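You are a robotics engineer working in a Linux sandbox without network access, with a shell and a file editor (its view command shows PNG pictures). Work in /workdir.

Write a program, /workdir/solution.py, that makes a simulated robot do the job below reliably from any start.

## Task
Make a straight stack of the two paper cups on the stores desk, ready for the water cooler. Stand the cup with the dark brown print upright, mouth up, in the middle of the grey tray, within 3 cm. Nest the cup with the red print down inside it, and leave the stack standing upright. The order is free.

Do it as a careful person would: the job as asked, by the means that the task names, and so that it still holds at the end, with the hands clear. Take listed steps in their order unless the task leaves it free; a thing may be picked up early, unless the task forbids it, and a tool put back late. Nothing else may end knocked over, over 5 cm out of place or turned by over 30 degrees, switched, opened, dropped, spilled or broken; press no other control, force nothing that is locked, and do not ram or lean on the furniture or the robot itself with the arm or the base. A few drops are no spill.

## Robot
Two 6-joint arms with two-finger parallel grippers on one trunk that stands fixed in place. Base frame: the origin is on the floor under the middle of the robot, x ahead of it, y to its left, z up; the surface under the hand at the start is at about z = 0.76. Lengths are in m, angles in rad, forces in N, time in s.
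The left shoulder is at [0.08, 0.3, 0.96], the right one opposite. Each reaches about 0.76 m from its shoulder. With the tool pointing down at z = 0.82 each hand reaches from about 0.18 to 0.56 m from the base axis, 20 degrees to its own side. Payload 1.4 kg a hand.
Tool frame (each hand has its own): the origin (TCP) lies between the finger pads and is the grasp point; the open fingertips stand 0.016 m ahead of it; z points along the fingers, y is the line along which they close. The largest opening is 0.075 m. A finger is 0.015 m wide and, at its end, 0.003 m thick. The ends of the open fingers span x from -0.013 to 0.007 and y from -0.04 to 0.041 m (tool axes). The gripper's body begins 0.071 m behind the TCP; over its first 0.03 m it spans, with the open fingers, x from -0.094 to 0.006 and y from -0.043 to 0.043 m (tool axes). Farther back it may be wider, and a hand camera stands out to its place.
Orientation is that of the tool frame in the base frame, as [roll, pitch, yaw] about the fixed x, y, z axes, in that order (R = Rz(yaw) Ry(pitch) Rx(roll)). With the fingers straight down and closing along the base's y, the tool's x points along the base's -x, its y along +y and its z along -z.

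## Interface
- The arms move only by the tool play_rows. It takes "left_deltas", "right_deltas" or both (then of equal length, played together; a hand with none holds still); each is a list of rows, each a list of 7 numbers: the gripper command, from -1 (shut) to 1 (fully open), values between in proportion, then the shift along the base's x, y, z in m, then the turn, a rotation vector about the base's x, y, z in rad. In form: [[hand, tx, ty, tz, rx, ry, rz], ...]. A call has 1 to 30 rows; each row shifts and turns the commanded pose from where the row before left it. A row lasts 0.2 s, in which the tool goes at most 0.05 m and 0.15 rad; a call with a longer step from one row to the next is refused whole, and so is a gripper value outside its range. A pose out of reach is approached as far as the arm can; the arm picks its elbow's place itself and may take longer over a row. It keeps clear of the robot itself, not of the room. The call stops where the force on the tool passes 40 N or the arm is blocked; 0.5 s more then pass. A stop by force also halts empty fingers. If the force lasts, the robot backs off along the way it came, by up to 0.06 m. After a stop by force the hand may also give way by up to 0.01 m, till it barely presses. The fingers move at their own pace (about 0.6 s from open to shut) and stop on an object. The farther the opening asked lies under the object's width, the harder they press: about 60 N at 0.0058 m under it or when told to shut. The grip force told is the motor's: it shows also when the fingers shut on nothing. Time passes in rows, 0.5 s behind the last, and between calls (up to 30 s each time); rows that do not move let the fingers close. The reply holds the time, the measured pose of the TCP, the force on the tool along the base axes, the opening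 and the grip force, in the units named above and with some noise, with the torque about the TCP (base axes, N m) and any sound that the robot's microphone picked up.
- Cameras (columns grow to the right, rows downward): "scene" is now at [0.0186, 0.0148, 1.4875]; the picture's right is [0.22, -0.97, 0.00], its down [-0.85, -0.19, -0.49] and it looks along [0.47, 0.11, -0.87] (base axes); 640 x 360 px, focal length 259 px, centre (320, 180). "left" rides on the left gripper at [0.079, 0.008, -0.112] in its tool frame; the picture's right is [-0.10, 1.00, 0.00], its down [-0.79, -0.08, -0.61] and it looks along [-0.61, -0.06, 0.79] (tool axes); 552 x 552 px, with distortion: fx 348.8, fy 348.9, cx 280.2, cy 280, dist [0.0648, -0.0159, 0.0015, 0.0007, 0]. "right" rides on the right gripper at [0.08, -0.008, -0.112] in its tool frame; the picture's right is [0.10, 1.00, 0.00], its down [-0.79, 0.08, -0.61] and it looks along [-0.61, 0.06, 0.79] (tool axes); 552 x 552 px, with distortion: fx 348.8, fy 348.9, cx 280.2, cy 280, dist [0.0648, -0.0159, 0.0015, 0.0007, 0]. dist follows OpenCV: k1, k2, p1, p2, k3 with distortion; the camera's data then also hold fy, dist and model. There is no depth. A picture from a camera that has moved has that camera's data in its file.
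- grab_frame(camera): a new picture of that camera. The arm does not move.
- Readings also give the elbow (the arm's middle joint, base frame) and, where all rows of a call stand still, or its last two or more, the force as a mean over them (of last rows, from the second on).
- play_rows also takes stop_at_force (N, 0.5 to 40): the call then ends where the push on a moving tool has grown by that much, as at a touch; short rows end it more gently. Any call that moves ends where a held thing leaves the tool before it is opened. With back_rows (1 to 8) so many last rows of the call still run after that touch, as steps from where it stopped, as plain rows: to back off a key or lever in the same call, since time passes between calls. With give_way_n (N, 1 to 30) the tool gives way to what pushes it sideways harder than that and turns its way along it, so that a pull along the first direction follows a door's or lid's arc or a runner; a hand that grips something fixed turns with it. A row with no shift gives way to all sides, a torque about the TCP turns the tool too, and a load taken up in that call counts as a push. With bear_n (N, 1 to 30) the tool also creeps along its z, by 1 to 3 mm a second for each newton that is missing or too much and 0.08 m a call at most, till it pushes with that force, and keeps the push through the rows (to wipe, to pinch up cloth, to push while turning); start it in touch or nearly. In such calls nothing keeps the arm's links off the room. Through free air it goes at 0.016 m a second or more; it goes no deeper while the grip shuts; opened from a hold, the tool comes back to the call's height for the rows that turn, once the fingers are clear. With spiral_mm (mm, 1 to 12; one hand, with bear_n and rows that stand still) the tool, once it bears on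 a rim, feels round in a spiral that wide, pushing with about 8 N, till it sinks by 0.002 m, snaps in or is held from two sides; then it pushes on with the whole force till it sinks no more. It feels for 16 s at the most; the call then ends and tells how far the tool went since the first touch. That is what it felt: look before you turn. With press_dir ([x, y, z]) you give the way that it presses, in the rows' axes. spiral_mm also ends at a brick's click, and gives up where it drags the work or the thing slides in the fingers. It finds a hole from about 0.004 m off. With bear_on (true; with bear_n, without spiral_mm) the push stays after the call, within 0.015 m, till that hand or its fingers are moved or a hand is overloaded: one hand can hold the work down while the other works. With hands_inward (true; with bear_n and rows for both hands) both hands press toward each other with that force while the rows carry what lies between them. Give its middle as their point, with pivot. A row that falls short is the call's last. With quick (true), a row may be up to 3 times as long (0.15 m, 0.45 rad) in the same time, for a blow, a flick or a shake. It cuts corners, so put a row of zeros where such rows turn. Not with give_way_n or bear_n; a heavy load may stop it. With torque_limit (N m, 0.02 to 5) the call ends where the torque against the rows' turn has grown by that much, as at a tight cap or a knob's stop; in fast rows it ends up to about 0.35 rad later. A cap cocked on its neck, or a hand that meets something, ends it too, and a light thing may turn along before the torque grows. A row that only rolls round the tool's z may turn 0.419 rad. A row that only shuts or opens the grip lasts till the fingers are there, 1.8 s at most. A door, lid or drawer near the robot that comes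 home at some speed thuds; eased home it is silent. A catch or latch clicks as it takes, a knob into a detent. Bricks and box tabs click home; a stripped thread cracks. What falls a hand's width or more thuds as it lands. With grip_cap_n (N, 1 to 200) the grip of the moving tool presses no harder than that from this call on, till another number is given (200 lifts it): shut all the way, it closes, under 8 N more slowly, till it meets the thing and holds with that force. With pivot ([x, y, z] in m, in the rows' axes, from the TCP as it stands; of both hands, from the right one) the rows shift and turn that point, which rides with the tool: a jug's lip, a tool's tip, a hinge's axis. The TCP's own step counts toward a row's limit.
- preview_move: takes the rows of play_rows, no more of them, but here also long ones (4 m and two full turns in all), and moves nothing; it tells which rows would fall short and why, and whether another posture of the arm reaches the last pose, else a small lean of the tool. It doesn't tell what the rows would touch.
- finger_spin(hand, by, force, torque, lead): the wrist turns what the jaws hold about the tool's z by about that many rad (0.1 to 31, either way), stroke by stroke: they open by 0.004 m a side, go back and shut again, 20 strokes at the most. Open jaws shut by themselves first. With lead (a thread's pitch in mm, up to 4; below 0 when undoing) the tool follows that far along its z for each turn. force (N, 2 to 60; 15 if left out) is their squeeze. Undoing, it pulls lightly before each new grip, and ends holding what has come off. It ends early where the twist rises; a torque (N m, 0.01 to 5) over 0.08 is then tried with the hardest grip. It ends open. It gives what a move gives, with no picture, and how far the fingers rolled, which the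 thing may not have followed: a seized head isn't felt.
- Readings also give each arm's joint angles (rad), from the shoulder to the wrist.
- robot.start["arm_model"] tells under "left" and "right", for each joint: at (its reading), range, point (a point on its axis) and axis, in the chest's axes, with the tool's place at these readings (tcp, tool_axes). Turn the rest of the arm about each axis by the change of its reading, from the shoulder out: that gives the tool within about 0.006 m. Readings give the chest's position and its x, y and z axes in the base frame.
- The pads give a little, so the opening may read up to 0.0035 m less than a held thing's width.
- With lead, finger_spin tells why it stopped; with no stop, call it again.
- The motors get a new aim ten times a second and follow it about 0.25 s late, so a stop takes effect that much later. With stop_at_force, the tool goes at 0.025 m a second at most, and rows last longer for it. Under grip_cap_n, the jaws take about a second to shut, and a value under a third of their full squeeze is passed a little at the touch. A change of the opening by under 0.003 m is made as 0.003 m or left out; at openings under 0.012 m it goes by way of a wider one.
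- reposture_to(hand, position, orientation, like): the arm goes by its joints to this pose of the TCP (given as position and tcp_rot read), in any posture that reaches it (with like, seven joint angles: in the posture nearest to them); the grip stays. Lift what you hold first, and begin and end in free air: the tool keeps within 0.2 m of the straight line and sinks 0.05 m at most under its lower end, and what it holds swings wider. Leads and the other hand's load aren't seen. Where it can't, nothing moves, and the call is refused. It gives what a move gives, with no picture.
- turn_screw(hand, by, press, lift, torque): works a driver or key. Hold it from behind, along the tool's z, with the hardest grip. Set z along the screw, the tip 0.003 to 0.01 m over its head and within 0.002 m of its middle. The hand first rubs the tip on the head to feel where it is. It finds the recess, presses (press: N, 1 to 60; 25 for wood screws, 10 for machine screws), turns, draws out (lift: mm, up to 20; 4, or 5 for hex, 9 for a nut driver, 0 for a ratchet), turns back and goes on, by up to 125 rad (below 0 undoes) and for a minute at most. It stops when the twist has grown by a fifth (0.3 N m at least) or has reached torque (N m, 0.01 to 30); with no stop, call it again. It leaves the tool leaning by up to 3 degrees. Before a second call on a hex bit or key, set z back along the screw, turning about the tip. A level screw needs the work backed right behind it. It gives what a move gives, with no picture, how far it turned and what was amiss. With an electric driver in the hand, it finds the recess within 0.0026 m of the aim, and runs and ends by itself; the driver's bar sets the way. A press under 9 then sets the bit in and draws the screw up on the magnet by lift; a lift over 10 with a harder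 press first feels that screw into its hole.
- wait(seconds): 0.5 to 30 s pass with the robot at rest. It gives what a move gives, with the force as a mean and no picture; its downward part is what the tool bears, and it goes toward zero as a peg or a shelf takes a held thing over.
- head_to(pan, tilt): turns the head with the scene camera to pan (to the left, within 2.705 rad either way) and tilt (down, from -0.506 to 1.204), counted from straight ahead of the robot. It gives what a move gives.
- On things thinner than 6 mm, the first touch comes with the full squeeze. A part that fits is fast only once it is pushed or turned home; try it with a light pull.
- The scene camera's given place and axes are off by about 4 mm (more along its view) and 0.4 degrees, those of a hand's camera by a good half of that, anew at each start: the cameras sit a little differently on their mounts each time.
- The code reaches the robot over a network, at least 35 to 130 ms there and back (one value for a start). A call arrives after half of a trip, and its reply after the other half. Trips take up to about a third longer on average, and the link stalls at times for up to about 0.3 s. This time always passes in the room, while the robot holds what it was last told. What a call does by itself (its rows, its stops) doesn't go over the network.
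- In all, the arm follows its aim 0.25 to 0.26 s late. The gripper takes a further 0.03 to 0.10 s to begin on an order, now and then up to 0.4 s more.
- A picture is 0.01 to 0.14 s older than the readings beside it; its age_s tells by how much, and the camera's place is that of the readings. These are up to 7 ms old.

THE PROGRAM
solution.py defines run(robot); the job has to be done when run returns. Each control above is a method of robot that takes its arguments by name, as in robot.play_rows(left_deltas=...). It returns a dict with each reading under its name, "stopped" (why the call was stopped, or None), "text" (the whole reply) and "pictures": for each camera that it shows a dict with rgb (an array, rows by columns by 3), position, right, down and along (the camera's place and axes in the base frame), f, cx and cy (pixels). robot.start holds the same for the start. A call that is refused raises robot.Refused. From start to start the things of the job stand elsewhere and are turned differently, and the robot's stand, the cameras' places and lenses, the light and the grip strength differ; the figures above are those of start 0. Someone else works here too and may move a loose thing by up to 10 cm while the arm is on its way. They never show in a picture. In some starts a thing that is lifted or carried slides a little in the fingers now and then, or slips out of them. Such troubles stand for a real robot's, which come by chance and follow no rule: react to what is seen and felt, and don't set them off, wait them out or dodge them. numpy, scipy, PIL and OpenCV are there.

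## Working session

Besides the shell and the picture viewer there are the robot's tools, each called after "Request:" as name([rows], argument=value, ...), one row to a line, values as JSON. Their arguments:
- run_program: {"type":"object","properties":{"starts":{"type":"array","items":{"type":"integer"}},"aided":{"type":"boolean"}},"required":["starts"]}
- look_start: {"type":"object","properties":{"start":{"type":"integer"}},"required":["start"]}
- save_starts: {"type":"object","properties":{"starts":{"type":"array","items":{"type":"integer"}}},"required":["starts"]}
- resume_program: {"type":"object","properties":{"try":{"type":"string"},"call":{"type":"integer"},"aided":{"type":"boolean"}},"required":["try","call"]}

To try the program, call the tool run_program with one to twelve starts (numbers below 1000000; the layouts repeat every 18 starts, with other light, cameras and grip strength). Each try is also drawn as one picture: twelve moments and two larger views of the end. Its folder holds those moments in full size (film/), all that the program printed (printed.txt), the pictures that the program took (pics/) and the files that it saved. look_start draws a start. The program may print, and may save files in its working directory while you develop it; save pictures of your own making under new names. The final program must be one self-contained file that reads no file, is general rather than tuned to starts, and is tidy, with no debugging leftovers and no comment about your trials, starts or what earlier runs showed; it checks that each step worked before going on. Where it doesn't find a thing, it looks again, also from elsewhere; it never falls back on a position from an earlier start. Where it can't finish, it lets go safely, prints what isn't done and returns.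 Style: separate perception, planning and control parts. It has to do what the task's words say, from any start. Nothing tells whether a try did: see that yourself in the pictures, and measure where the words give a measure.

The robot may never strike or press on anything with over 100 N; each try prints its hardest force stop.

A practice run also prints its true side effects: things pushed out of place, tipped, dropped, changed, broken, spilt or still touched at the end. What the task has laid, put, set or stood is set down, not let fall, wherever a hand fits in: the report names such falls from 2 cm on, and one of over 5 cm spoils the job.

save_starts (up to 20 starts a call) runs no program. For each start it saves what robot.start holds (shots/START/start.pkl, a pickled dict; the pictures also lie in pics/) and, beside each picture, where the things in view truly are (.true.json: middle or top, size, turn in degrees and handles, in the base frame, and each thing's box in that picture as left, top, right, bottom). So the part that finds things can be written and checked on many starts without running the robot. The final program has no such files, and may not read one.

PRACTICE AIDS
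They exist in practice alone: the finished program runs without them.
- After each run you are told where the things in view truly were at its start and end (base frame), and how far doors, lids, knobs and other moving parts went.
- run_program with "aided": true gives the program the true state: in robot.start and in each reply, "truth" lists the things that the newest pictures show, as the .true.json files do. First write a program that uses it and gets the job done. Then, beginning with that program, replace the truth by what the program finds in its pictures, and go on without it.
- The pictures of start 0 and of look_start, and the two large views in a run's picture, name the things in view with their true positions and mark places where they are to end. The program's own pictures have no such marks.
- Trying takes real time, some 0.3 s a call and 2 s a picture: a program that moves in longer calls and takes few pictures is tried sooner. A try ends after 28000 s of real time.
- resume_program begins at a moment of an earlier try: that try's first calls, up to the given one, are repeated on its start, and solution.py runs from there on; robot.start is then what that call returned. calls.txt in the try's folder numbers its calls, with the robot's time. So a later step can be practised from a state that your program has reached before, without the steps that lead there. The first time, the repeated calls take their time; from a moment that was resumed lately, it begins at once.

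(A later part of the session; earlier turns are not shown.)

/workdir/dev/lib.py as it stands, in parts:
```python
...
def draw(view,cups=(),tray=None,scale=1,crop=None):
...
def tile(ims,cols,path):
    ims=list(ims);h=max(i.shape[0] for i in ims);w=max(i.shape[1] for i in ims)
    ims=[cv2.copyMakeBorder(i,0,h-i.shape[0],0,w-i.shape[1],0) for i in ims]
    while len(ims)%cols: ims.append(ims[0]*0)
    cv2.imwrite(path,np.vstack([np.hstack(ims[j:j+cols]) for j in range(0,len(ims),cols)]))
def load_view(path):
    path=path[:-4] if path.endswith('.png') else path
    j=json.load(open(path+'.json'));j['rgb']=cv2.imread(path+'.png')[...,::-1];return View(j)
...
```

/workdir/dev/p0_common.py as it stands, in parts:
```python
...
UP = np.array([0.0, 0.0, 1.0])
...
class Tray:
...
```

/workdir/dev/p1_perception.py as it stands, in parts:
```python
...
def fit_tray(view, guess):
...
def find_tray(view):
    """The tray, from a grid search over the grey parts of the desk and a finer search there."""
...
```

```bash
cd /workdir/dev; cat > /tmp/v4.py <<'E'
import sys;sys.path.insert(0,'/workdir/dev')
from lib import *
R=pickle.load(open('/tmp/tray.pkl','rb'))
first={};E=[]
for d,f,t,tt,n in R:
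    first.setdefault(d,t);e=(t[:2]-first[d][:2])*1e3;E.append((np.linalg.norm(e),d[8:],os.path.basename(f),e.round(1),round((np.degrees(t[2]-first[d][2])+90)%180-90,1),round(t[3],2)))
print(len(E),'median',np.median([e[0] for e in E if e[0]>0]))
for e in sorted(E,key=lambda e:-e[0])[:14]: print(*e)
print()
for e in sorted(E,key=lambda e:e[5])[:12]: print(*e)
f=sorted(glob.glob('../runs/013_start128/pics/*scene.png'))[-1];v=load_view(f);t=find_tray(v);t2=fit_tray(v,Tray(np.array([0.6573,-0.007]),np.radians(7)));print(t,t2)
tile([draw(v,[],x,scale=5,crop=(t2.floor+0.05*UP,330)) for x in (t,t2)],2,'/tmp/s.png')
E
OMP_NUM_THREADS=1 python3 /tmp/v4.py
```

```text
282 median 0.42852481651046465
23.01163056584246 008_start113 089_scene.png [21.6  7.9] 6.8 0.72
22.997772014636674 008_start113 140_scene.png [21.4  8.4] 7.0 0.72
22.850492893437725 008_start113 208_scene.png [21.3  8.3] 7.2 0.7
22.7180126767793 008_start113 171_scene.png [21.4  7.7] 6.9 0.73
14.938534693433557 013_start128 211_scene.png [-14.7  -2.4] 0.1 0.44
5.037414943607204 012_start132 175_scene.png [ 3.3 -3.8] -2.0 0.63
5.0003769078208995 012_start132 184_scene.png [ 3.3 -3.8] -2.0 0.63
4.892770727386727 012_start132 218_scene.png [ 3.1 -3.8] -1.8 0.78
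4.89171460095125 012_start132 255_scene.png [ 3.1 -3.8] -1.8 0.78
4.854358944831256 012_start132 226_scene.png [ 3.1 -3.8] -1.8 0.77
2.6925820036697234 013_start128 171_scene.png [ 2.6 -0.8] -0.4 0.7
2.4040454392739368 008_start118 045_scene.png [ 1.7 -1.7] 0.1 0.68
2.3826403313876128 008_start118 063_scene.png [ 1.8 -1.6] 0.0 0.68
1.7220403375862203 013_start137 202_scene.png [ 1.7 -0.3] 0.3 0.66

14.938534693433557 013_start128 211_scene.png [-14.7  -2.4] 0.1 0.44
0.48747313011473076 013_start137 174_scene.png [-0.2  0.4] 1.4 0.51
0.1684087435278736 013_start137 140_scene.png [-0.   0.2] 0.3 0.53
0.35068367733648664 008_start115 028_scene.png [0.3 0.2] 0.2 0.6
0.275391680302297 008_start115 030_scene.png [0.2 0.2] 0.2 0.6
0.2764958421394392 008_start115 032_scene.png [0.2 0.2] 0.4 0.6
0.2669222119848464 008_start115 034_scene.png [0.2 0.1] 0.4 0.6
0.4279619101541857 008_start115 036_scene.png [0.4 0.2] 0.1 0.6
0.2965702754143992 008_start115 038_scene.png [0.3 0.1] 0.2 0.6
0.3470521574377604 008_start115 040_scene.png [0.3 0.2] 0.3 0.6
0.2364920187305502 008_start115 042_scene.png [0.2 0.2] 0.3 0.6
0.403130783925457 008_start115 044_scene.png [0.4 0.2] 0.2 0.6
Tray(centre=array([ 0.6399, -0.0086]), yaw=np.float64(0.12287883864374081), quality=0.44084683060646057) Tray(centre=array([ 0.6578, -0.0066]), yaw=np.float64(0.1290792581474109), quality=0.6935109496116638)
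```

View /tmp/s.png

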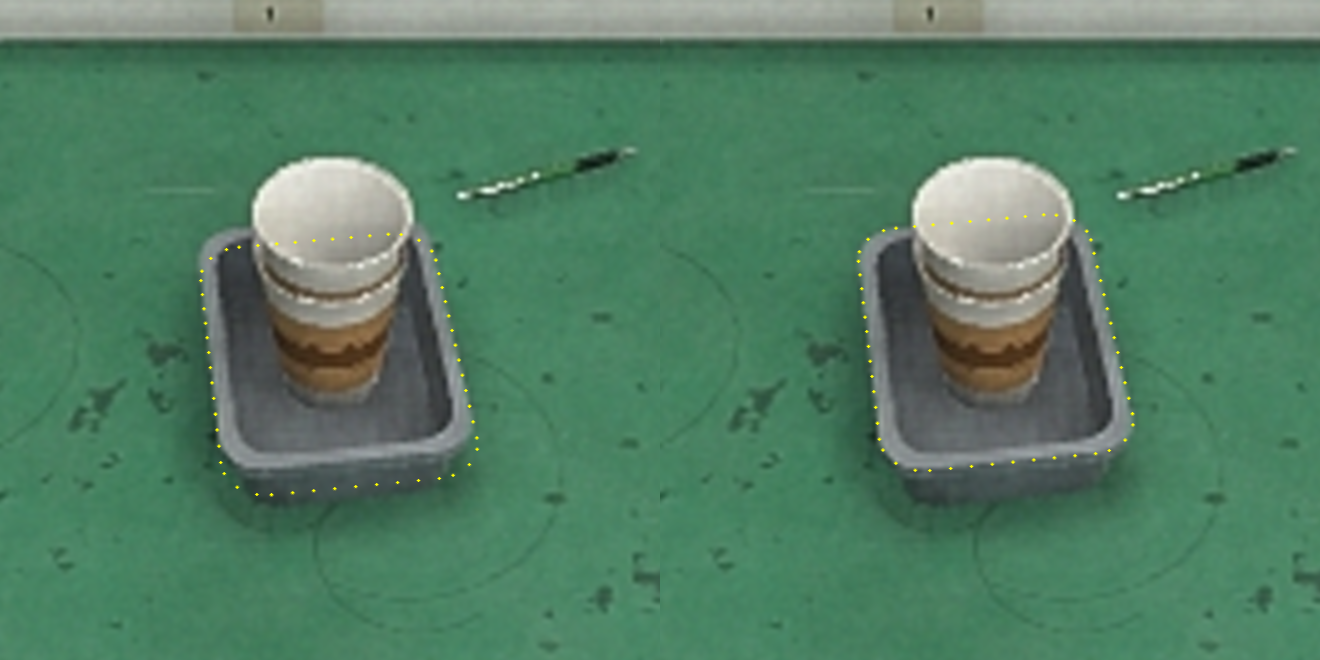

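```bash
cd /workdir/dev; wc -l *.py; cat p0_common.py p1_perception.py
```

```text
    6 build.py
   26 dbg_drop.py
   26 dbg_fake.py
   33 dbg_tail.py
   28 exp1.py
   29 exp_common.py
   45 kin.py
   36 lib.py
  139 p0_common.py
  500 p1_perception.py
  326 p2_planning.py
   95 p3_control.py
  258 p4_job.py
   10 sheet.py
   21 stats.py
   31 t_colour.py
   12 t_hand.py
   18 t_hand2.py
   17 t_moved.py
   29 t_plan.py
    6 t_rise.py
   10 t_scene.py
   40 t_shape.py
   16 t_slide.py
   14 t_tray.py
   24 t_tray2.py
 1795 total
"""Stand the brown paper cup in the middle of the grey tray and nest the red one in it.

The cups are wider than the jaws open, so they are carried by a pinch on the wall at the rim.
The file has four parts: perception, planning, control, and the job that ties them together.
"""
import copy
import itertools
from dataclasses import dataclass, replace

import cv2
import numpy as np
from scipy.spatial.transform import Rotation

HANDS = ("left", "right")
UP = np.array([0.0, 0.0, 1.0])
DESK_Z = 0.76

CUP_HEIGHT = 0.112
CUP_FOOT_RADIUS = 0.030
CUP_TOP_RADIUS = 0.043
CUP_RIM_RADIUS = 0.0447
CUP_TAPER = (CUP_TOP_RADIUS - CUP_FOOT_RADIUS) / CUP_HEIGHT
CUP_SLEEVE = (0.0215, 0.0885)
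CUP_SLEEVE_GAUGE = 0.0007
CUP_BAND = (0.046, 0.0645)
NESTED_RISE = 0.028

TRAY_HALF = np.array([0.101, 0.076])
TRAY_CORNER = 0.027
TRAY_FLANGE = 0.010
TRAY_HEIGHT = 0.050
TRAY_FLOOR = 0.004


def unit(v):
    v = np.asarray(v, float)
    return v / np.maximum(np.linalg.norm(v, axis=-1, keepdims=True), 1e-12)


def turn(vector):
    return Rotation.from_rotvec(vector).as_matrix()


def turn_vector(matrix):
    return Rotation.from_matrix(matrix).as_rotvec()


def angle_between(a, b):
    return float(np.arccos(np.clip(np.dot(unit(a), unit(b)), -1.0, 1.0)))


def turn_onto(a, b):
    """The smallest rotation that takes direction a to direction b."""
    axis = np.cross(a, b)
    if np.linalg.norm(axis) < 1e-9:
        axis = across(a)[0]
    return turn(unit(axis) * angle_between(a, b))


def across(axis):
    """Two unit vectors at right angles to the axis and to each other."""
    first = unit(np.cross([0.0, 1.0, 0.0] if abs(axis[1]) < 0.9 else [0.0, 0.0, 1.0], axis))
    return first, np.cross(axis, first)


def pose(rotation, position):
    matrix = np.eye(4)
    matrix[:3, :3], matrix[:3, 3] = rotation, position
    return matrix


def shifted(poses, shift):
    poses = poses.copy()
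    poses[..., :3, 3] += shift
    return poses


def transform(matrix, points):
    return points @ matrix[:3, :3].T + matrix[:3, 3]


def wall_radius(height):
    return CUP_FOOT_RADIUS + CUP_TAPER * height


@dataclass
class Cup:
    """A cup by the middle of its foot and its axis from foot to mouth. If it comes from a picture,
    quality tells how well its colours fit there and sharpness how well its contours do."""
    foot: np.ndarray
    axis: np.ndarray
    colour: str = ""
    quality: float = 0.0
    sharpness: float = 0.0

    @property
    def middle(self):
        return self.foot + self.axis * CUP_HEIGHT / 2

    @property
    def mouth(self):
        return self.foot + self.axis * CUP_HEIGHT

    @property
    def tilt(self):
        return angle_between(self.axis, UP)

    @property
    def standing(self):
        return self.tilt < 0.12

    def raised(self, distance):
        return replace(self, foot=self.foot + distance * self.axis)

    def moved(self, matrix):
        return replace(self, foot=transform(matrix, self.foot), axis=matrix[:3, :3] @ self.axis)


@dataclass
class Tray:
    centre: np.ndarray
    yaw: float
    quality: float = 0.0

    @property
    def floor(self):
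        return np.array([*self.centre, DESK_Z + TRAY_FLOOR])

    def support(self, point):
        """Height of what a cup stands on at a point: the tray's floor or the desk."""
        return DESK_Z + TRAY_FLOOR * (self.edge_distance(point) < 0)

    def edge_distance(self, points):
        """Level distance of points from the tray's outline, negative inside it."""
        local = (points[..., :2] - self.centre) @ turn(self.yaw * UP)[:2, :2]
        q = np.abs(local) - (TRAY_HALF - TRAY_CORNER)
        return np.linalg.norm(np.maximum(q, 0), axis=-1) + np.minimum(q.max(-1), 0) - TRAY_CORNER


# ---------------------------------------------------------------------------------------------
# Perception
# ---------------------------------------------------------------------------------------------

NOTHING, PAPER, SLEEVE, BAND, MOUTH = range(5)
CUP_SEEN, CUP_SHARP, TRAY_SEEN = 0.5, 0.13, 0.35
SUP = []  #DBG


def ramp(value, low, high):
    return np.clip((value - low) / (high - low), 0.0, 1.0)


class View:
    """One picture with its camera model and its colour classes, each from 0 to 1."""

    def __init__(self, picture):
        self.origin = np.array(picture["position"], float)
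        self.axes = np.array([picture[key] for key in ("right", "down", "along")], float)
        self.focal = np.array([picture["f"], picture.get("fy", picture["f"])], float)
        self.centre = np.array([picture["cx"], picture["cy"]], float) - 0.5
        self.dist = np.array(picture.get("dist", np.zeros(5)), float)
        self.rgb = np.asarray(picture["rgb"], np.float32)[..., :3] + 4.0
        self.size = np.array(self.rgb.shape[1::-1])
        self._classify()

    def _classify(self):
        smooth = cv2.GaussianBlur(self.rgb, (0, 0), 0.6)
        red, blue = np.log(smooth[..., 0] / smooth[..., 1]), np.log(smooth[..., 2] / smooth[..., 1])
        light = smooth.mean(2)
        desk = (red < -0.3) & (blue < -0.08)
        neutral = (abs(red) < 0.18) & (abs(blue) < 0.2) & (light > 30) & (light < 245)
        if neutral.sum() > 500:
            red, blue = red - np.median(red[neutral]), blue - np.median(blue[neutral])
        self.redness = red + blue
        self.light = light / np.median(light[desk] if desk.sum() > 2000 else light)
        self.green = ramp(-red, 0.15, 0.35)
        self.warm = ramp(red - 0.5 * blue, 0.14, 0.34) * ramp(red, -0.05, 0.10)
        plain = (1 - self.warm) * (1 - self.green) * ramp(blue, 0.35, 0.2) * ramp(blue, -0.35, -0.2)
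        self.dark = plain * ramp(self.light, 0.95, 0.65)
        self.pale = plain - self.dark
        self.blind = 0.7 * self.dark

    def without(self, cup, parts=(PAPER, SLEEVE, BAND, MOUTH)):
        """A copy in which these parts of a cup count as something that is in the way."""
        pixels = self.pixels_round([cup], 0.004, self.size.prod())
        mask = np.zeros(self.rgb.shape[:2], np.float32)
        if len(pixels):
            met = cast(self.origin, self.rays(pixels), cup.foot[None], cup.axis[None])[0]
            mask[pixels[:, 1], pixels[:, 0]] = np.isin(met, parts)
        view = copy.copy(self)
        view.warm, view.pale = self.warm * (1 - mask), self.pale * (1 - mask)
        view.dark, view.blind = np.maximum(self.dark, mask), np.maximum(self.blind, mask)
        return view

    def project(self, points):
        local = (points - self.origin) @ self.axes.T
        x, y = np.moveaxis(np.clip(local[..., :2] / np.maximum(local[..., 2:], 1e-3), -2.0, 2.0), -1, 0)
        k1, k2, p1, p2, k3 = self.dist
        r2 = x * x + y * y
        gain = 1 + r2 * (k1 + r2 * (k2 + r2 * k3))
        bent = np.stack([x * gain + 2 * p1 * x * y + p2 * (r2 + 2 * x * x),
                         y * gain + 2 * p2 * x * y + p1 * (r2 + 2 * y * y)], -1)
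        return bent * self.focal + self.centre

    def rays(self, pixels):
        bent = ((pixels - self.centre) / self.focal).reshape(-1, 1, 2)
        flat = cv2.undistortPoints(bent, np.eye(3), self.dist).reshape(-1, 2)
        return unit(np.column_stack([flat, np.ones(len(flat))]) @ self.axes)

    def on_level(self, pixels, z):
        rays = self.rays(pixels)
        return self.origin + rays * ((z - self.origin[2]) / np.minimum(rays[:, 2], -1e-3))[:, None]

    def shows(self, pixels):
        return np.all((pixels >= 1) & (pixels <= self.size - 2), axis=-1)

    @staticmethod
    def sample(image, pixels):
        """Interpolated values at a two-dimensional array of pixel positions."""
        return cv2.remap(image, pixels.astype(np.float32), None, cv2.INTER_LINEAR)

    def pixels_round(self, cups, margin, count):
        """An even grid of about count pixels that covers the cups and a margin (m) round them."""
        corners = []
        for cup in cups:
            ring = circle(cup.axis, np.linspace(0, 2 * np.pi, 12, endpoint=False))
            corners += [cup.foot - margin * cup.axis + ring * (CUP_FOOT_RADIUS + margin),
                        cup.mouth + margin * cup.axis + ring * (CUP_RIM_RADIUS + margin)]
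        outline = np.clip(self.project(np.vstack(corners)), -self.size, 2 * self.size)
        mask = np.zeros(self.rgb.shape[:2], np.uint8)
        cv2.fillConvexPoly(mask, cv2.convexHull(outline.round().astype(np.int32)), 1)
        step = max(1, int(round(np.sqrt(mask.sum() / count))))
        return np.argwhere(mask[::step, ::step])[:, ::-1] * step


def circle(axis, angles):
    first, second = across(axis)
    return np.cos(angles)[:, None] * first + np.sin(angles)[:, None] * second


def cast(origin, rays, feet, axes):
    """For each cup pose (rows) and each ray (columns), the part of the cup that the ray meets."""
    rays, axes, eye = (np.asarray(a, np.float32) for a in (rays, axes, origin - feet))
    eye_height = np.sum(eye * axes, 1, keepdims=True)
    eye_square = np.sum(eye * eye, 1, keepdims=True)
    climb, approach = axes @ rays.T, eye @ rays.T
    climb[np.abs(climb) < 1e-5] = 1e-5
    eye_radius = wall_radius(eye_height)
    a = np.maximum(1 - climb * climb * (1 + CUP_TAPER ** 2), 1e-5)
    b = approach - climb * (eye_height + CUP_TAPER * eye_radius)
    root = b * b - a * (eye_square - eye_height ** 2 - eye_radius ** 2)
    height = eye_height - climb * (b + np.sqrt(np.maximum(root, 0))) / a
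    parts = ((height > 0) & (height < CUP_HEIGHT)).astype(np.uint8)
    parts += (height > CUP_SLEEVE[0]) & (height < CUP_SLEEVE[1])
    parts += (height > CUP_BAND[0]) & (height < CUP_BAND[1])
    parts *= root > 0
    above = eye_height > CUP_HEIGHT
    end = np.where(above, CUP_HEIGHT, 0.0).astype(np.float32)
    end_radius = np.where(above, CUP_RIM_RADIUS, CUP_FOOT_RADIUS * (eye_height < 0)).astype(np.float32)
    way = (end - eye_height) / climb
    on_end = (way > 0) & (eye_square + way * (2 * approach + way) - end ** 2 < end_radius ** 2)
    return np.where(on_end, np.where(above, MOUTH, PAPER).astype(np.uint8), parts)


def part_evidence(view, pixels):
    """How much each pixel's colour speaks for each part of a cup. Dark may be the robot and pale
    may be the wall, so these have little say."""
    column, row = pixels.T
    warm, pale, dark = (image[row, column] for image in (view.warm, view.pale, view.dark))
    other = 1 - warm - pale - dark
    paper = 0.12 * pale - 0.5 * warm - other
    return np.array([0 * warm, paper, 1.5 * warm - 0.7 * pale - other - 0.1 * dark,
                     1.5 * warm - 0.2 * pale - other - 0.1 * dark, paper - 0.1 * dark], np.float32)


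def match(view, pixels, feet, axes):
    """Colour agreement of each cup pose, per pixel of the area looked at."""
    evidence, rays = part_evidence(view, pixels), view.rays(pixels)
    columns = np.arange(len(pixels))
    scores = [evidence[cast(view.origin, rays, feet[i:i + 200], axes[i:i + 200]), columns].mean(1)
              for i in range(0, len(feet), 200)]
    return np.concatenate(scores)


def vary(cup, changes):
    """Feet and axes of the cup shifted (three numbers) and leant about its middle (two more)."""
    first, second = across(cup.axis)
    axes = unit(cup.axis + changes[:, 3:4] * first + changes[:, 4:5] * second)
    return cup.middle + changes[:, :3] - axes * CUP_HEIGHT / 2, axes


def search_cup(view, guess, spread):
    """Cross-entropy search for the change of pose, within the spread, that best fits the colours."""
    generator = np.random.default_rng(0)
    mean, covariance = np.zeros(5), np.eye(5)
    for _ in range(7):
        draws = generator.multivariate_normal(mean, covariance, 300)
        (foot,), (axis,) = vary(guess, mean[None] * spread)
        margin = 0.004 + 1.5 * np.max(np.sqrt(np.diag(covariance)) * spread * [1, 1, 1, 0.06, 0.06])
        pixels = view.pixels_round([Cup(foot, axis)], margin, 1500)
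        if len(pixels) < 50:
            return None
        scores = match(view, pixels, *vary(guess, draws * spread)) - 0.002 * np.sum(draws ** 2, 1)
        best = draws[np.argsort(scores)[-30:]]
        mean, covariance = best.mean(0), 0.8 * np.cov(best.T) + 0.2 * covariance
    return mean * spread


def cup_contours(eye):
    """Contour points that show from an eye, all in the cup's frame: with the next point along each
    contour, a point on its inner side, and whether that side is warm (the sleeve) or pale."""
    facing = np.arctan2(eye[1], eye[0])
    half = np.arccos(np.clip(wall_radius(eye[2]) / max(np.hypot(*eye[:2]), 1e-6), -1, 1))
    rows = []

    def point(angle, height, radius):
        return radius * np.cos(facing + angle), radius * np.sin(facing + angle), height

    def arc(angles, height, radius, inner_height, inner_radius, warm):
        rows.extend((*point(a, height, radius), *point(a + 0.01, height, radius),
                     *point(a, inner_height, inner_radius), warm) for a in angles)

    near = np.linspace(-0.85, 0.85, 18) * half
    if half > 0.3:
        for height, inward in zip(CUP_SLEEVE, (0.003, -0.003)):
            radius = wall_radius(height) + CUP_SLEEVE_GAUGE
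            arc(near, height, radius, height + inward, radius, 1)
        for side in (-half, half):
            for height in np.linspace(0.004, CUP_HEIGHT - 0.008, 16):
                warm = CUP_SLEEVE[0] < height < CUP_SLEEVE[1]
                radius = wall_radius(height) + CUP_SLEEVE_GAUGE * warm
                rows.append((*point(side, height, radius),
                             *point(side, height + 0.001, radius + 0.001 * CUP_TAPER),
                             *point(0.5 * side, height, radius), warm))
    far = np.linspace(half, 2 * np.pi - half, 36)
    rim_height = CUP_HEIGHT - 0.001
    if eye[2] > CUP_HEIGHT:
        arc(far, rim_height, CUP_RIM_RADIUS, rim_height, CUP_RIM_RADIUS - 0.003, 0)
    else:
        arc(near, rim_height, CUP_RIM_RADIUS, rim_height - 0.003, CUP_RIM_RADIUS, 0)
    if eye[2] < 0:
        arc(far[::2], 0.0, CUP_FOOT_RADIUS, 0.0, CUP_FOOT_RADIUS - 0.003, 0)
    elif half > 0.3:
        arc(near[::2], 0.0, CUP_FOOT_RADIUS, 0.003, CUP_FOOT_RADIUS, 0)
    rows = np.array(rows)
    return rows[:, :3], rows[:, 3:6], rows[:, 6:9], rows[:, 9] > 0


def find_edges(view, pixels, normals, warm, reach):
    """Offset along each outward normal to the likeliest colour edge, and how sure that edge is."""
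    steps = np.arange(-reach - 2.0, reach + 2.01, 0.5)
    lines = pixels[:, None] + steps[None, :, None] * normals[:, None]
    colour, is_warm, is_pale, is_dark = (view.sample(image, lines) for image in
                                         (view.rgb, view.warm, view.pale, view.dark))
    slope = np.linalg.norm(colour[:, 5:-3] - colour[:, 3:-5], axis=2)
    inside = np.where(warm[:, None], is_warm, is_pale)
    brighter = ramp(colour[:, 2:-6].sum(2) / (colour[:, 6:-2].sum(2) + 1), 1.05, 1.25)
    leaves = np.maximum(1 - inside[:, 8:], 0.5 * brighter * ~warm[:, None]) * (1 - 0.8 * is_dark[:, 8:])
    fitting = inside[:, :-8] * leaves
    peak = np.zeros(slope.shape, bool)
    peak[:, 1:-1] = (slope[:, 1:-1] >= slope[:, :-2]) & (slope[:, 1:-1] > slope[:, 2:])
    strength = peak * fitting * np.tanh(slope / 20) * np.exp(-0.5 * (steps[4:-4] / reach) ** 2)
    rows, best = np.arange(len(pixels)), np.clip(strength.argmax(1), 1, slope.shape[1] - 2)
    before, at, after = (slope[rows, best + k] for k in (-1, 0, 1))
    fine = np.clip(0.25 * (after - before) / np.maximum(2 * at - before - after, 1e-3), -0.25, 0.25)
    return steps[4:-4][best] + fine, strength[rows, best] * view.shows(lines).all(1)


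def fit_edges(view, guess, change, spread):
    """The cup that comes of refining a change of pose by robust least squares on its contours."""
    first = across(guess.axis)[0]

    def frame(values):
        (foot,), (axis,) = vary(guess, values[None])
        side = unit(first - axis * np.dot(first, axis))
        return pose(np.column_stack([side, np.cross(axis, side), axis]), foot)

    def place(values, local):
        return view.project(transform(frame(values), local))

    per_mm = view.focal[0] * 0.001 / np.linalg.norm(guess.middle - view.origin)
    for reach in np.maximum(np.array([5.0, 4.0, 3.0, 2.0, 1.5]) * per_mm, [2.5, 2.0, 2.0, 1.5, 1.5]):
        points, ahead, inner, warm = cup_contours(transform(np.linalg.inv(frame(change)), view.origin))
        pixels = place(change, points)
        normals = unit(place(change, ahead) - pixels)[:, ::-1] * [1, -1]
        normals *= np.where(np.sum(normals * (place(change, inner) - pixels), 1) > 0, -1, 1)[:, None]
        offsets, weights = find_edges(view, pixels, normals, warm, round(2 * reach) / 2)
        slopes = np.column_stack([np.sum((place(change + 1e-4 * row, points) - pixels) * normals, 1) / 1e-4
                                  for row in np.eye(5)])
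        step = np.zeros(5)
        for _ in range(4):
            misses = offsets - slopes @ step
            trust = 0.3 * weights / (1 + (misses / (0.4 * reach)) ** 2) / max(0.5, 0.5 * per_mm) ** 2
            step = np.linalg.solve((slopes.T * trust) @ slopes + np.diag(spread ** -2.0),
                                   (slopes.T * trust) @ offsets - change / spread ** 2)
        change = change + step
    (foot,), (axis,) = vary(guess, change[None])
    return Cup(foot, axis, sharpness=float(np.mean(weights)))


def judge_cup(view, cup):
    """Fills in how well the picture bears out this cup (0 to 1) and the colour of its print."""
    pixels = view.pixels_round([cup], 0.002, 4000)
    if len(pixels) < 50:
        return replace(cup, quality=0.0)
    parts = cast(view.origin, view.rays(pixels), cup.foot[None], cup.axis[None])[0]
    column, row = pixels.T
    warm, pale, blind, redness = (image[row, column] for image in (view.warm, view.pale, view.blind, view.redness))

    def share(values, chosen):
        return values[chosen].sum() / max(chosen.sum() - blind[chosen].sum(), 8)

    printed = (parts == SLEEVE) | (parts == BAND)
    quality = share(pale, (parts == PAPER) | (parts == MOUTH))
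    if printed.mean() > 0.03:
        quality = min(quality, share(warm, printed))
    tones = redness[printed & (warm > 0.5)]
    has_tan = len(tones) >= 12 and np.percentile(tones, 20) < 0.1
    colour = "" if not has_tan else "red" if np.percentile(tones, 90) > 0.08 else "brown"
    return replace(cup, colour=colour, quality=float(quality))


def fit_cup(view, guess, level, height, lean):
    """The cup near a guess that may be off by about level and height (m) and lean (rad)."""
    spread = np.array([level, level, height, lean, lean])
    searched = search_cup(view, guess, spread)
    if searched is None:
        return replace(guess, quality=0.0)
    far, near = (fit_edges(view, guess, change, spread) for change in (searched, np.zeros(5)))
    SUP[:] = far.sharpness, near.sharpness  #DBG
    return judge_cup(view, near if near.sharpness > 1.2 * far.sharpness else far)


def tray_outline(inset):
    """Points round the tray's top, inset (m) from its outer edge, in the tray's frame."""
    straight, points = TRAY_HALF - TRAY_CORNER, []
    radius = TRAY_CORNER - inset
    for quarter, signs in enumerate(([1, 1], [-1, 1], [-1, -1], [1, -1])):
        angles = (quarter + np.array([0.2, 0.5, 0.8])) * np.pi / 2
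        points += list(straight * signs + radius * np.column_stack([np.cos(angles), np.sin(angles)]))
    for sign in (-1, 1):
        points += [(x, sign * (TRAY_HALF[1] - inset)) for x in np.linspace(-1, 1, 13) * straight[0]]
        points += [(sign * (TRAY_HALF[0] - inset), y) for y in np.linspace(-1, 1, 9) * straight[1]]
    return np.array(points)


def tray_scores(view, places):
    """For rows of x, y, yaw: how much a light grey flange shows there, desk outside, grey inside."""
    cos, sin = np.cos(places[:, 2:]), np.sin(places[:, 2:])

    def ring(inset):
        x, y = tray_outline(inset).T
        points = np.stack([places[:, :1] + cos * x - sin * y, places[:, 1:2] + sin * x + cos * y,
                           np.full((len(places), len(x)), DESK_Z + TRAY_HEIGHT)], -1)
        return view.project(points)

    outer, flange, inner = ring(-0.006), ring(TRAY_FLANGE / 2), ring(TRAY_FLANGE + 0.006)
    light = [view.sample(view.light, pixels) for pixels in (outer, flange, inner)]
    ridge = np.tanh((light[1] - light[0]) / 0.4) + np.tanh((light[1] - light[2]) / 0.3)
    grey = view.sample(view.pale, flange) * (1 - view.sample(view.green, inner)) * ramp(light[2], 1.9, 1.5)
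    return np.mean(grey * (ridge + view.sample(view.green, outer)), 1) / 3


def fit_tray(view, guess):
    generator = np.random.default_rng(0)
    place, spread = np.array([*guess.centre, guess.yaw]), np.array([0.006, 0.006, 0.08])
    for _ in range(6):
        draws = place + spread * generator.standard_normal((150, 3))
        place, spread = draws[np.argsort(tray_scores(view, draws))[-12:]].mean(0), 0.6 * spread
    return Tray(place[:2], place[2], float(tray_scores(view, place[None])[0]))


def find_tray(view):
    """The tray, from a grid search over the grey parts of the desk and a finer search there."""
    x, y = np.meshgrid(np.arange(0.1, 0.95, 0.01), np.arange(-0.75, 0.75, 0.01))
    pixels = view.project(np.stack([x, y, np.full(x.shape, DESK_Z + TRAY_HEIGHT)], -1))
    grey = cv2.blur(view.sample(view.pale + view.dark, pixels), (9, 9))
    desk = cv2.blur(view.sample(view.green, pixels), (29, 29))
    spots = np.column_stack([x.ravel(), y.ravel()])[((grey > 0.6) & (desk > 0.2)).ravel()]
    if not len(spots):
        return None
    scores = np.array([tray_scores(view, np.column_stack([spots, np.full(len(spots), yaw)]))
                       for yaw in np.arange(24) * np.pi / 24])
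    found = []
    for _ in range(3):
        yaw, spot = np.unravel_index(scores.argmax(), scores.shape)
        scores[:, np.linalg.norm(spots - spots[spot], axis=1) < 0.04] = -1
        found.append(fit_tray(view, Tray(spots[spot], yaw * np.pi / 24)))
    return max(found, key=lambda tray: tray.quality)


def sleeve_spots(view):
    """Places over the desk at which a patch of the sleeves' warm colours shows."""
    count, _, stats, centres = cv2.connectedComponentsWithStats((view.warm > 0.5).astype(np.uint8))
    if count < 2:
        return []
    spots = view.on_level(centres[1:], DESK_Z + 0.05)
    distances = np.linalg.norm(spots - view.origin, axis=1)
    areas = stats[1:, cv2.CC_STAT_AREA] * (distances / view.focal[0]) ** 2
    good = (areas > 2e-4) & (areas < 0.02) & (np.hypot(spots[:, 0], spots[:, 1]) < 1.0)
    return list(spots[good][np.argsort(-areas[good])][:6])


def resting_axes():
    """Axes that a cup at rest may have: mouth up, mouth down, and on its side or leaning."""
    axes = [UP, -UP]
    for slope in (-0.5, CUP_TAPER, 0.6, 1.0):
        count = 20 if slope < 0.9 else 10
        axes += list(np.cos(slope) * circle(UP, np.arange(count) * 2 * np.pi / count) + np.sin(slope) * UP)
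    return np.array(axes)


def resting_height(axes):
    """Height of a cup's middle over its lowest point."""
    rise = axes[..., 2]
    flat = np.sqrt(np.maximum(1 - rise ** 2, 0))
    return np.maximum(rise * CUP_HEIGHT / 2 + flat * CUP_FOOT_RADIUS, -rise * CUP_HEIGHT / 2 + flat * CUP_RIM_RADIUS)


def cup_at(view, spot):
    """The resting cup that explains the warm patch at a spot."""
    axes = resting_axes()
    shifts = np.array([(x, y, 0) for x in np.arange(-4, 5) * 0.011 for y in np.arange(-4, 5) * 0.011])
    heights = DESK_Z + resting_height(axes)
    middles = view.origin + (spot - view.origin) * ((heights - view.origin[2]) / (spot[2] - view.origin[2]))[:, None]
    feet = (middles - axes * CUP_HEIGHT / 2)[:, None] + shifts
    pixels = view.pixels_round([Cup(spot - UP * CUP_HEIGHT / 2, UP)], 0.04, 1200)
    scores = match(view, pixels, feet.reshape(-1, 3), np.repeat(axes, len(shifts), 0)).reshape(feet.shape[:2])
    standing = fit_cup(view, Cup(feet[0, scores[0].argmax()], UP), 0.01, 0.002, 0.01)
    likeliest = np.argsort(-scores.max(1))[:8]
    if likeliest[0] == 0:
        return standing
    fallen = max((fit_cup(view, Cup(feet[kind, scores[kind].argmax()], axes[kind]), 0.01, 0.003, 0.12)
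                  for kind in likeliest), key=lambda cup: cup.sharpness)
    marks = match(view, pixels, np.array([standing.foot, fallen.foot]), np.array([standing.axis, fallen.axis]))
    better = marks[1] > 1.05 * marks[0] and fallen.sharpness > 1.1 * standing.sharpness
    return fallen if fallen.tilt > 0.25 and better else standing


def find_cups(view):
    """All cups at rest that the picture shows, the clearest first."""
    cups = []
    for spot in sleeve_spots(view):
        cup = cup_at(view, spot)
        if cup.quality > CUP_SEEN and cup.colour:
            cups.append(cup)
    distinct = []
    for cup in sorted(cups, key=lambda cup: -cup.quality):
        if all(np.linalg.norm(cup.middle - other.middle) > 0.03 for other in distinct):
            distinct.append(cup)
    return distinct


def fit_standing(view, guess, tray, slack):
    """A cup near the guess that stands on the desk or in the tray."""
    level = view.on_level(view.project(guess.middle[None]), tray.support(guess.foot) + CUP_HEIGHT / 2)[0]
    cup = fit_cup(view, Cup(level - UP * CUP_HEIGHT / 2, UP), slack, 0.0002, 0.002)
    return replace(cup, axis=UP)


def stack_rise(view, outer):
    """By how much the topmost rim over a standing cup lies above that cup's own."""
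    rises = np.arange(0.0, 0.1, 0.002)
    away = (outer.foot - view.origin)[:2]
    ring = circle(UP, np.arctan2(away[1], away[0]) + np.linspace(-1.7, 1.7, 25))
    inside, outside = (view.sample(view.light, view.project(outer.mouth + rises[:, None, None] * UP + ring * radius))
                       for radius in CUP_RIM_RADIUS + np.array([-0.003, 0.003]))
    return float(rises[np.tanh((inside - outside) / 1.5).mean(1).argmax()])


class DeskMap:
    """How much bare desk a picture shows round each place."""
    ORIGIN, STEP, SHAPE = np.array([0.0, -0.8]), 0.01, np.array([95, 160])

    def __init__(self, view):
        cells = np.moveaxis(np.indices(self.SHAPE), 0, -1) * self.STEP + self.ORIGIN
        self.points = np.dstack([cells, np.full(self.SHAPE, DESK_Z)])
        bare = cv2.blur(view.sample(view.green, view.project(self.points)), (2, 2)) > 0.6
        self.rooms = self.STEP * cv2.distanceTransform(np.pad(bare, 1).astype(np.uint8), cv2.DIST_L2, 5)[1:-1, 1:-1]

    def room(self, points):
        cells = np.clip(((points[..., :2] - self.ORIGIN) / self.STEP).round().astype(int), 0, self.SHAPE - 1)
        return self.rooms[cells[..., 0], cells[..., 1]]

    def free_spots(self, near):
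        """Places with room for a cup, a hand's width apart, the nearest to a point first."""
        spots, chosen = self.points[self.rooms > CUP_RIM_RADIUS + 0.015], []
        for spot in spots[np.argsort(np.linalg.norm(spots - near, axis=1))]:
            if all(np.linalg.norm(spot - other) > 0.07 for other in chosen):
                chosen.append(spot)
        return chosen


@dataclass
class Scene:
    """What one look shows; a thing that was not found is None. If the red cup is in the brown one,
    rise tells by how much it stands out."""
    eye: np.ndarray
    desk: DeskMap
    tray: Tray = None
    brown: Cup = None
    red: Cup = None
    rise: float = 0.0

    def missing(self):
        things = {"tray": self.tray, "brown cup": self.brown, "red cup": self.red}
        return [name for name, thing in things.items() if thing is None]

    def off_centre(self):
        return float(np.linalg.norm(self.brown.foot[:2] - self.tray.centre))


def read_scene(view):
    scene, tray = Scene(view.origin, DeskMap(view)), find_tray(view)
    if tray is None or tray.quality < TRAY_SEEN:
        return scene
    cups = [fit_standing(view, cup, tray, 0.003) if cup.standing else cup for cup in find_cups(view)]
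    brown, red = (next((cup for cup in cups if cup.colour == colour), None) for colour in ("brown", "red"))
    rise = 0.0
    if brown and brown.standing and (red is None or np.linalg.norm(red.middle - brown.middle) < 0.065):
        rise = stack_rise(view, brown)
        dbg("rise", rise)  #DBG
        if rise > NESTED_RISE / 2:
            red = Cup(brown.foot + rise * UP, UP, "red")
        else:
            rise = 0.0
    return replace(scene, tray=tray, brown=brown, red=red, rise=rise)


def follow_tray(view, tray):
    """The tray where it was or, if it has been moved, where it is now; None if it does not show."""
    same = fit_tray(view, tray)
    if same.quality < TRAY_SEEN + 0.1:
        moved = find_tray(view)
        if moved and moved.quality > max(same.quality + 0.05, TRAY_SEEN):
            return moved
    return same if same.quality > 0.7 * TRAY_SEEN else None
```

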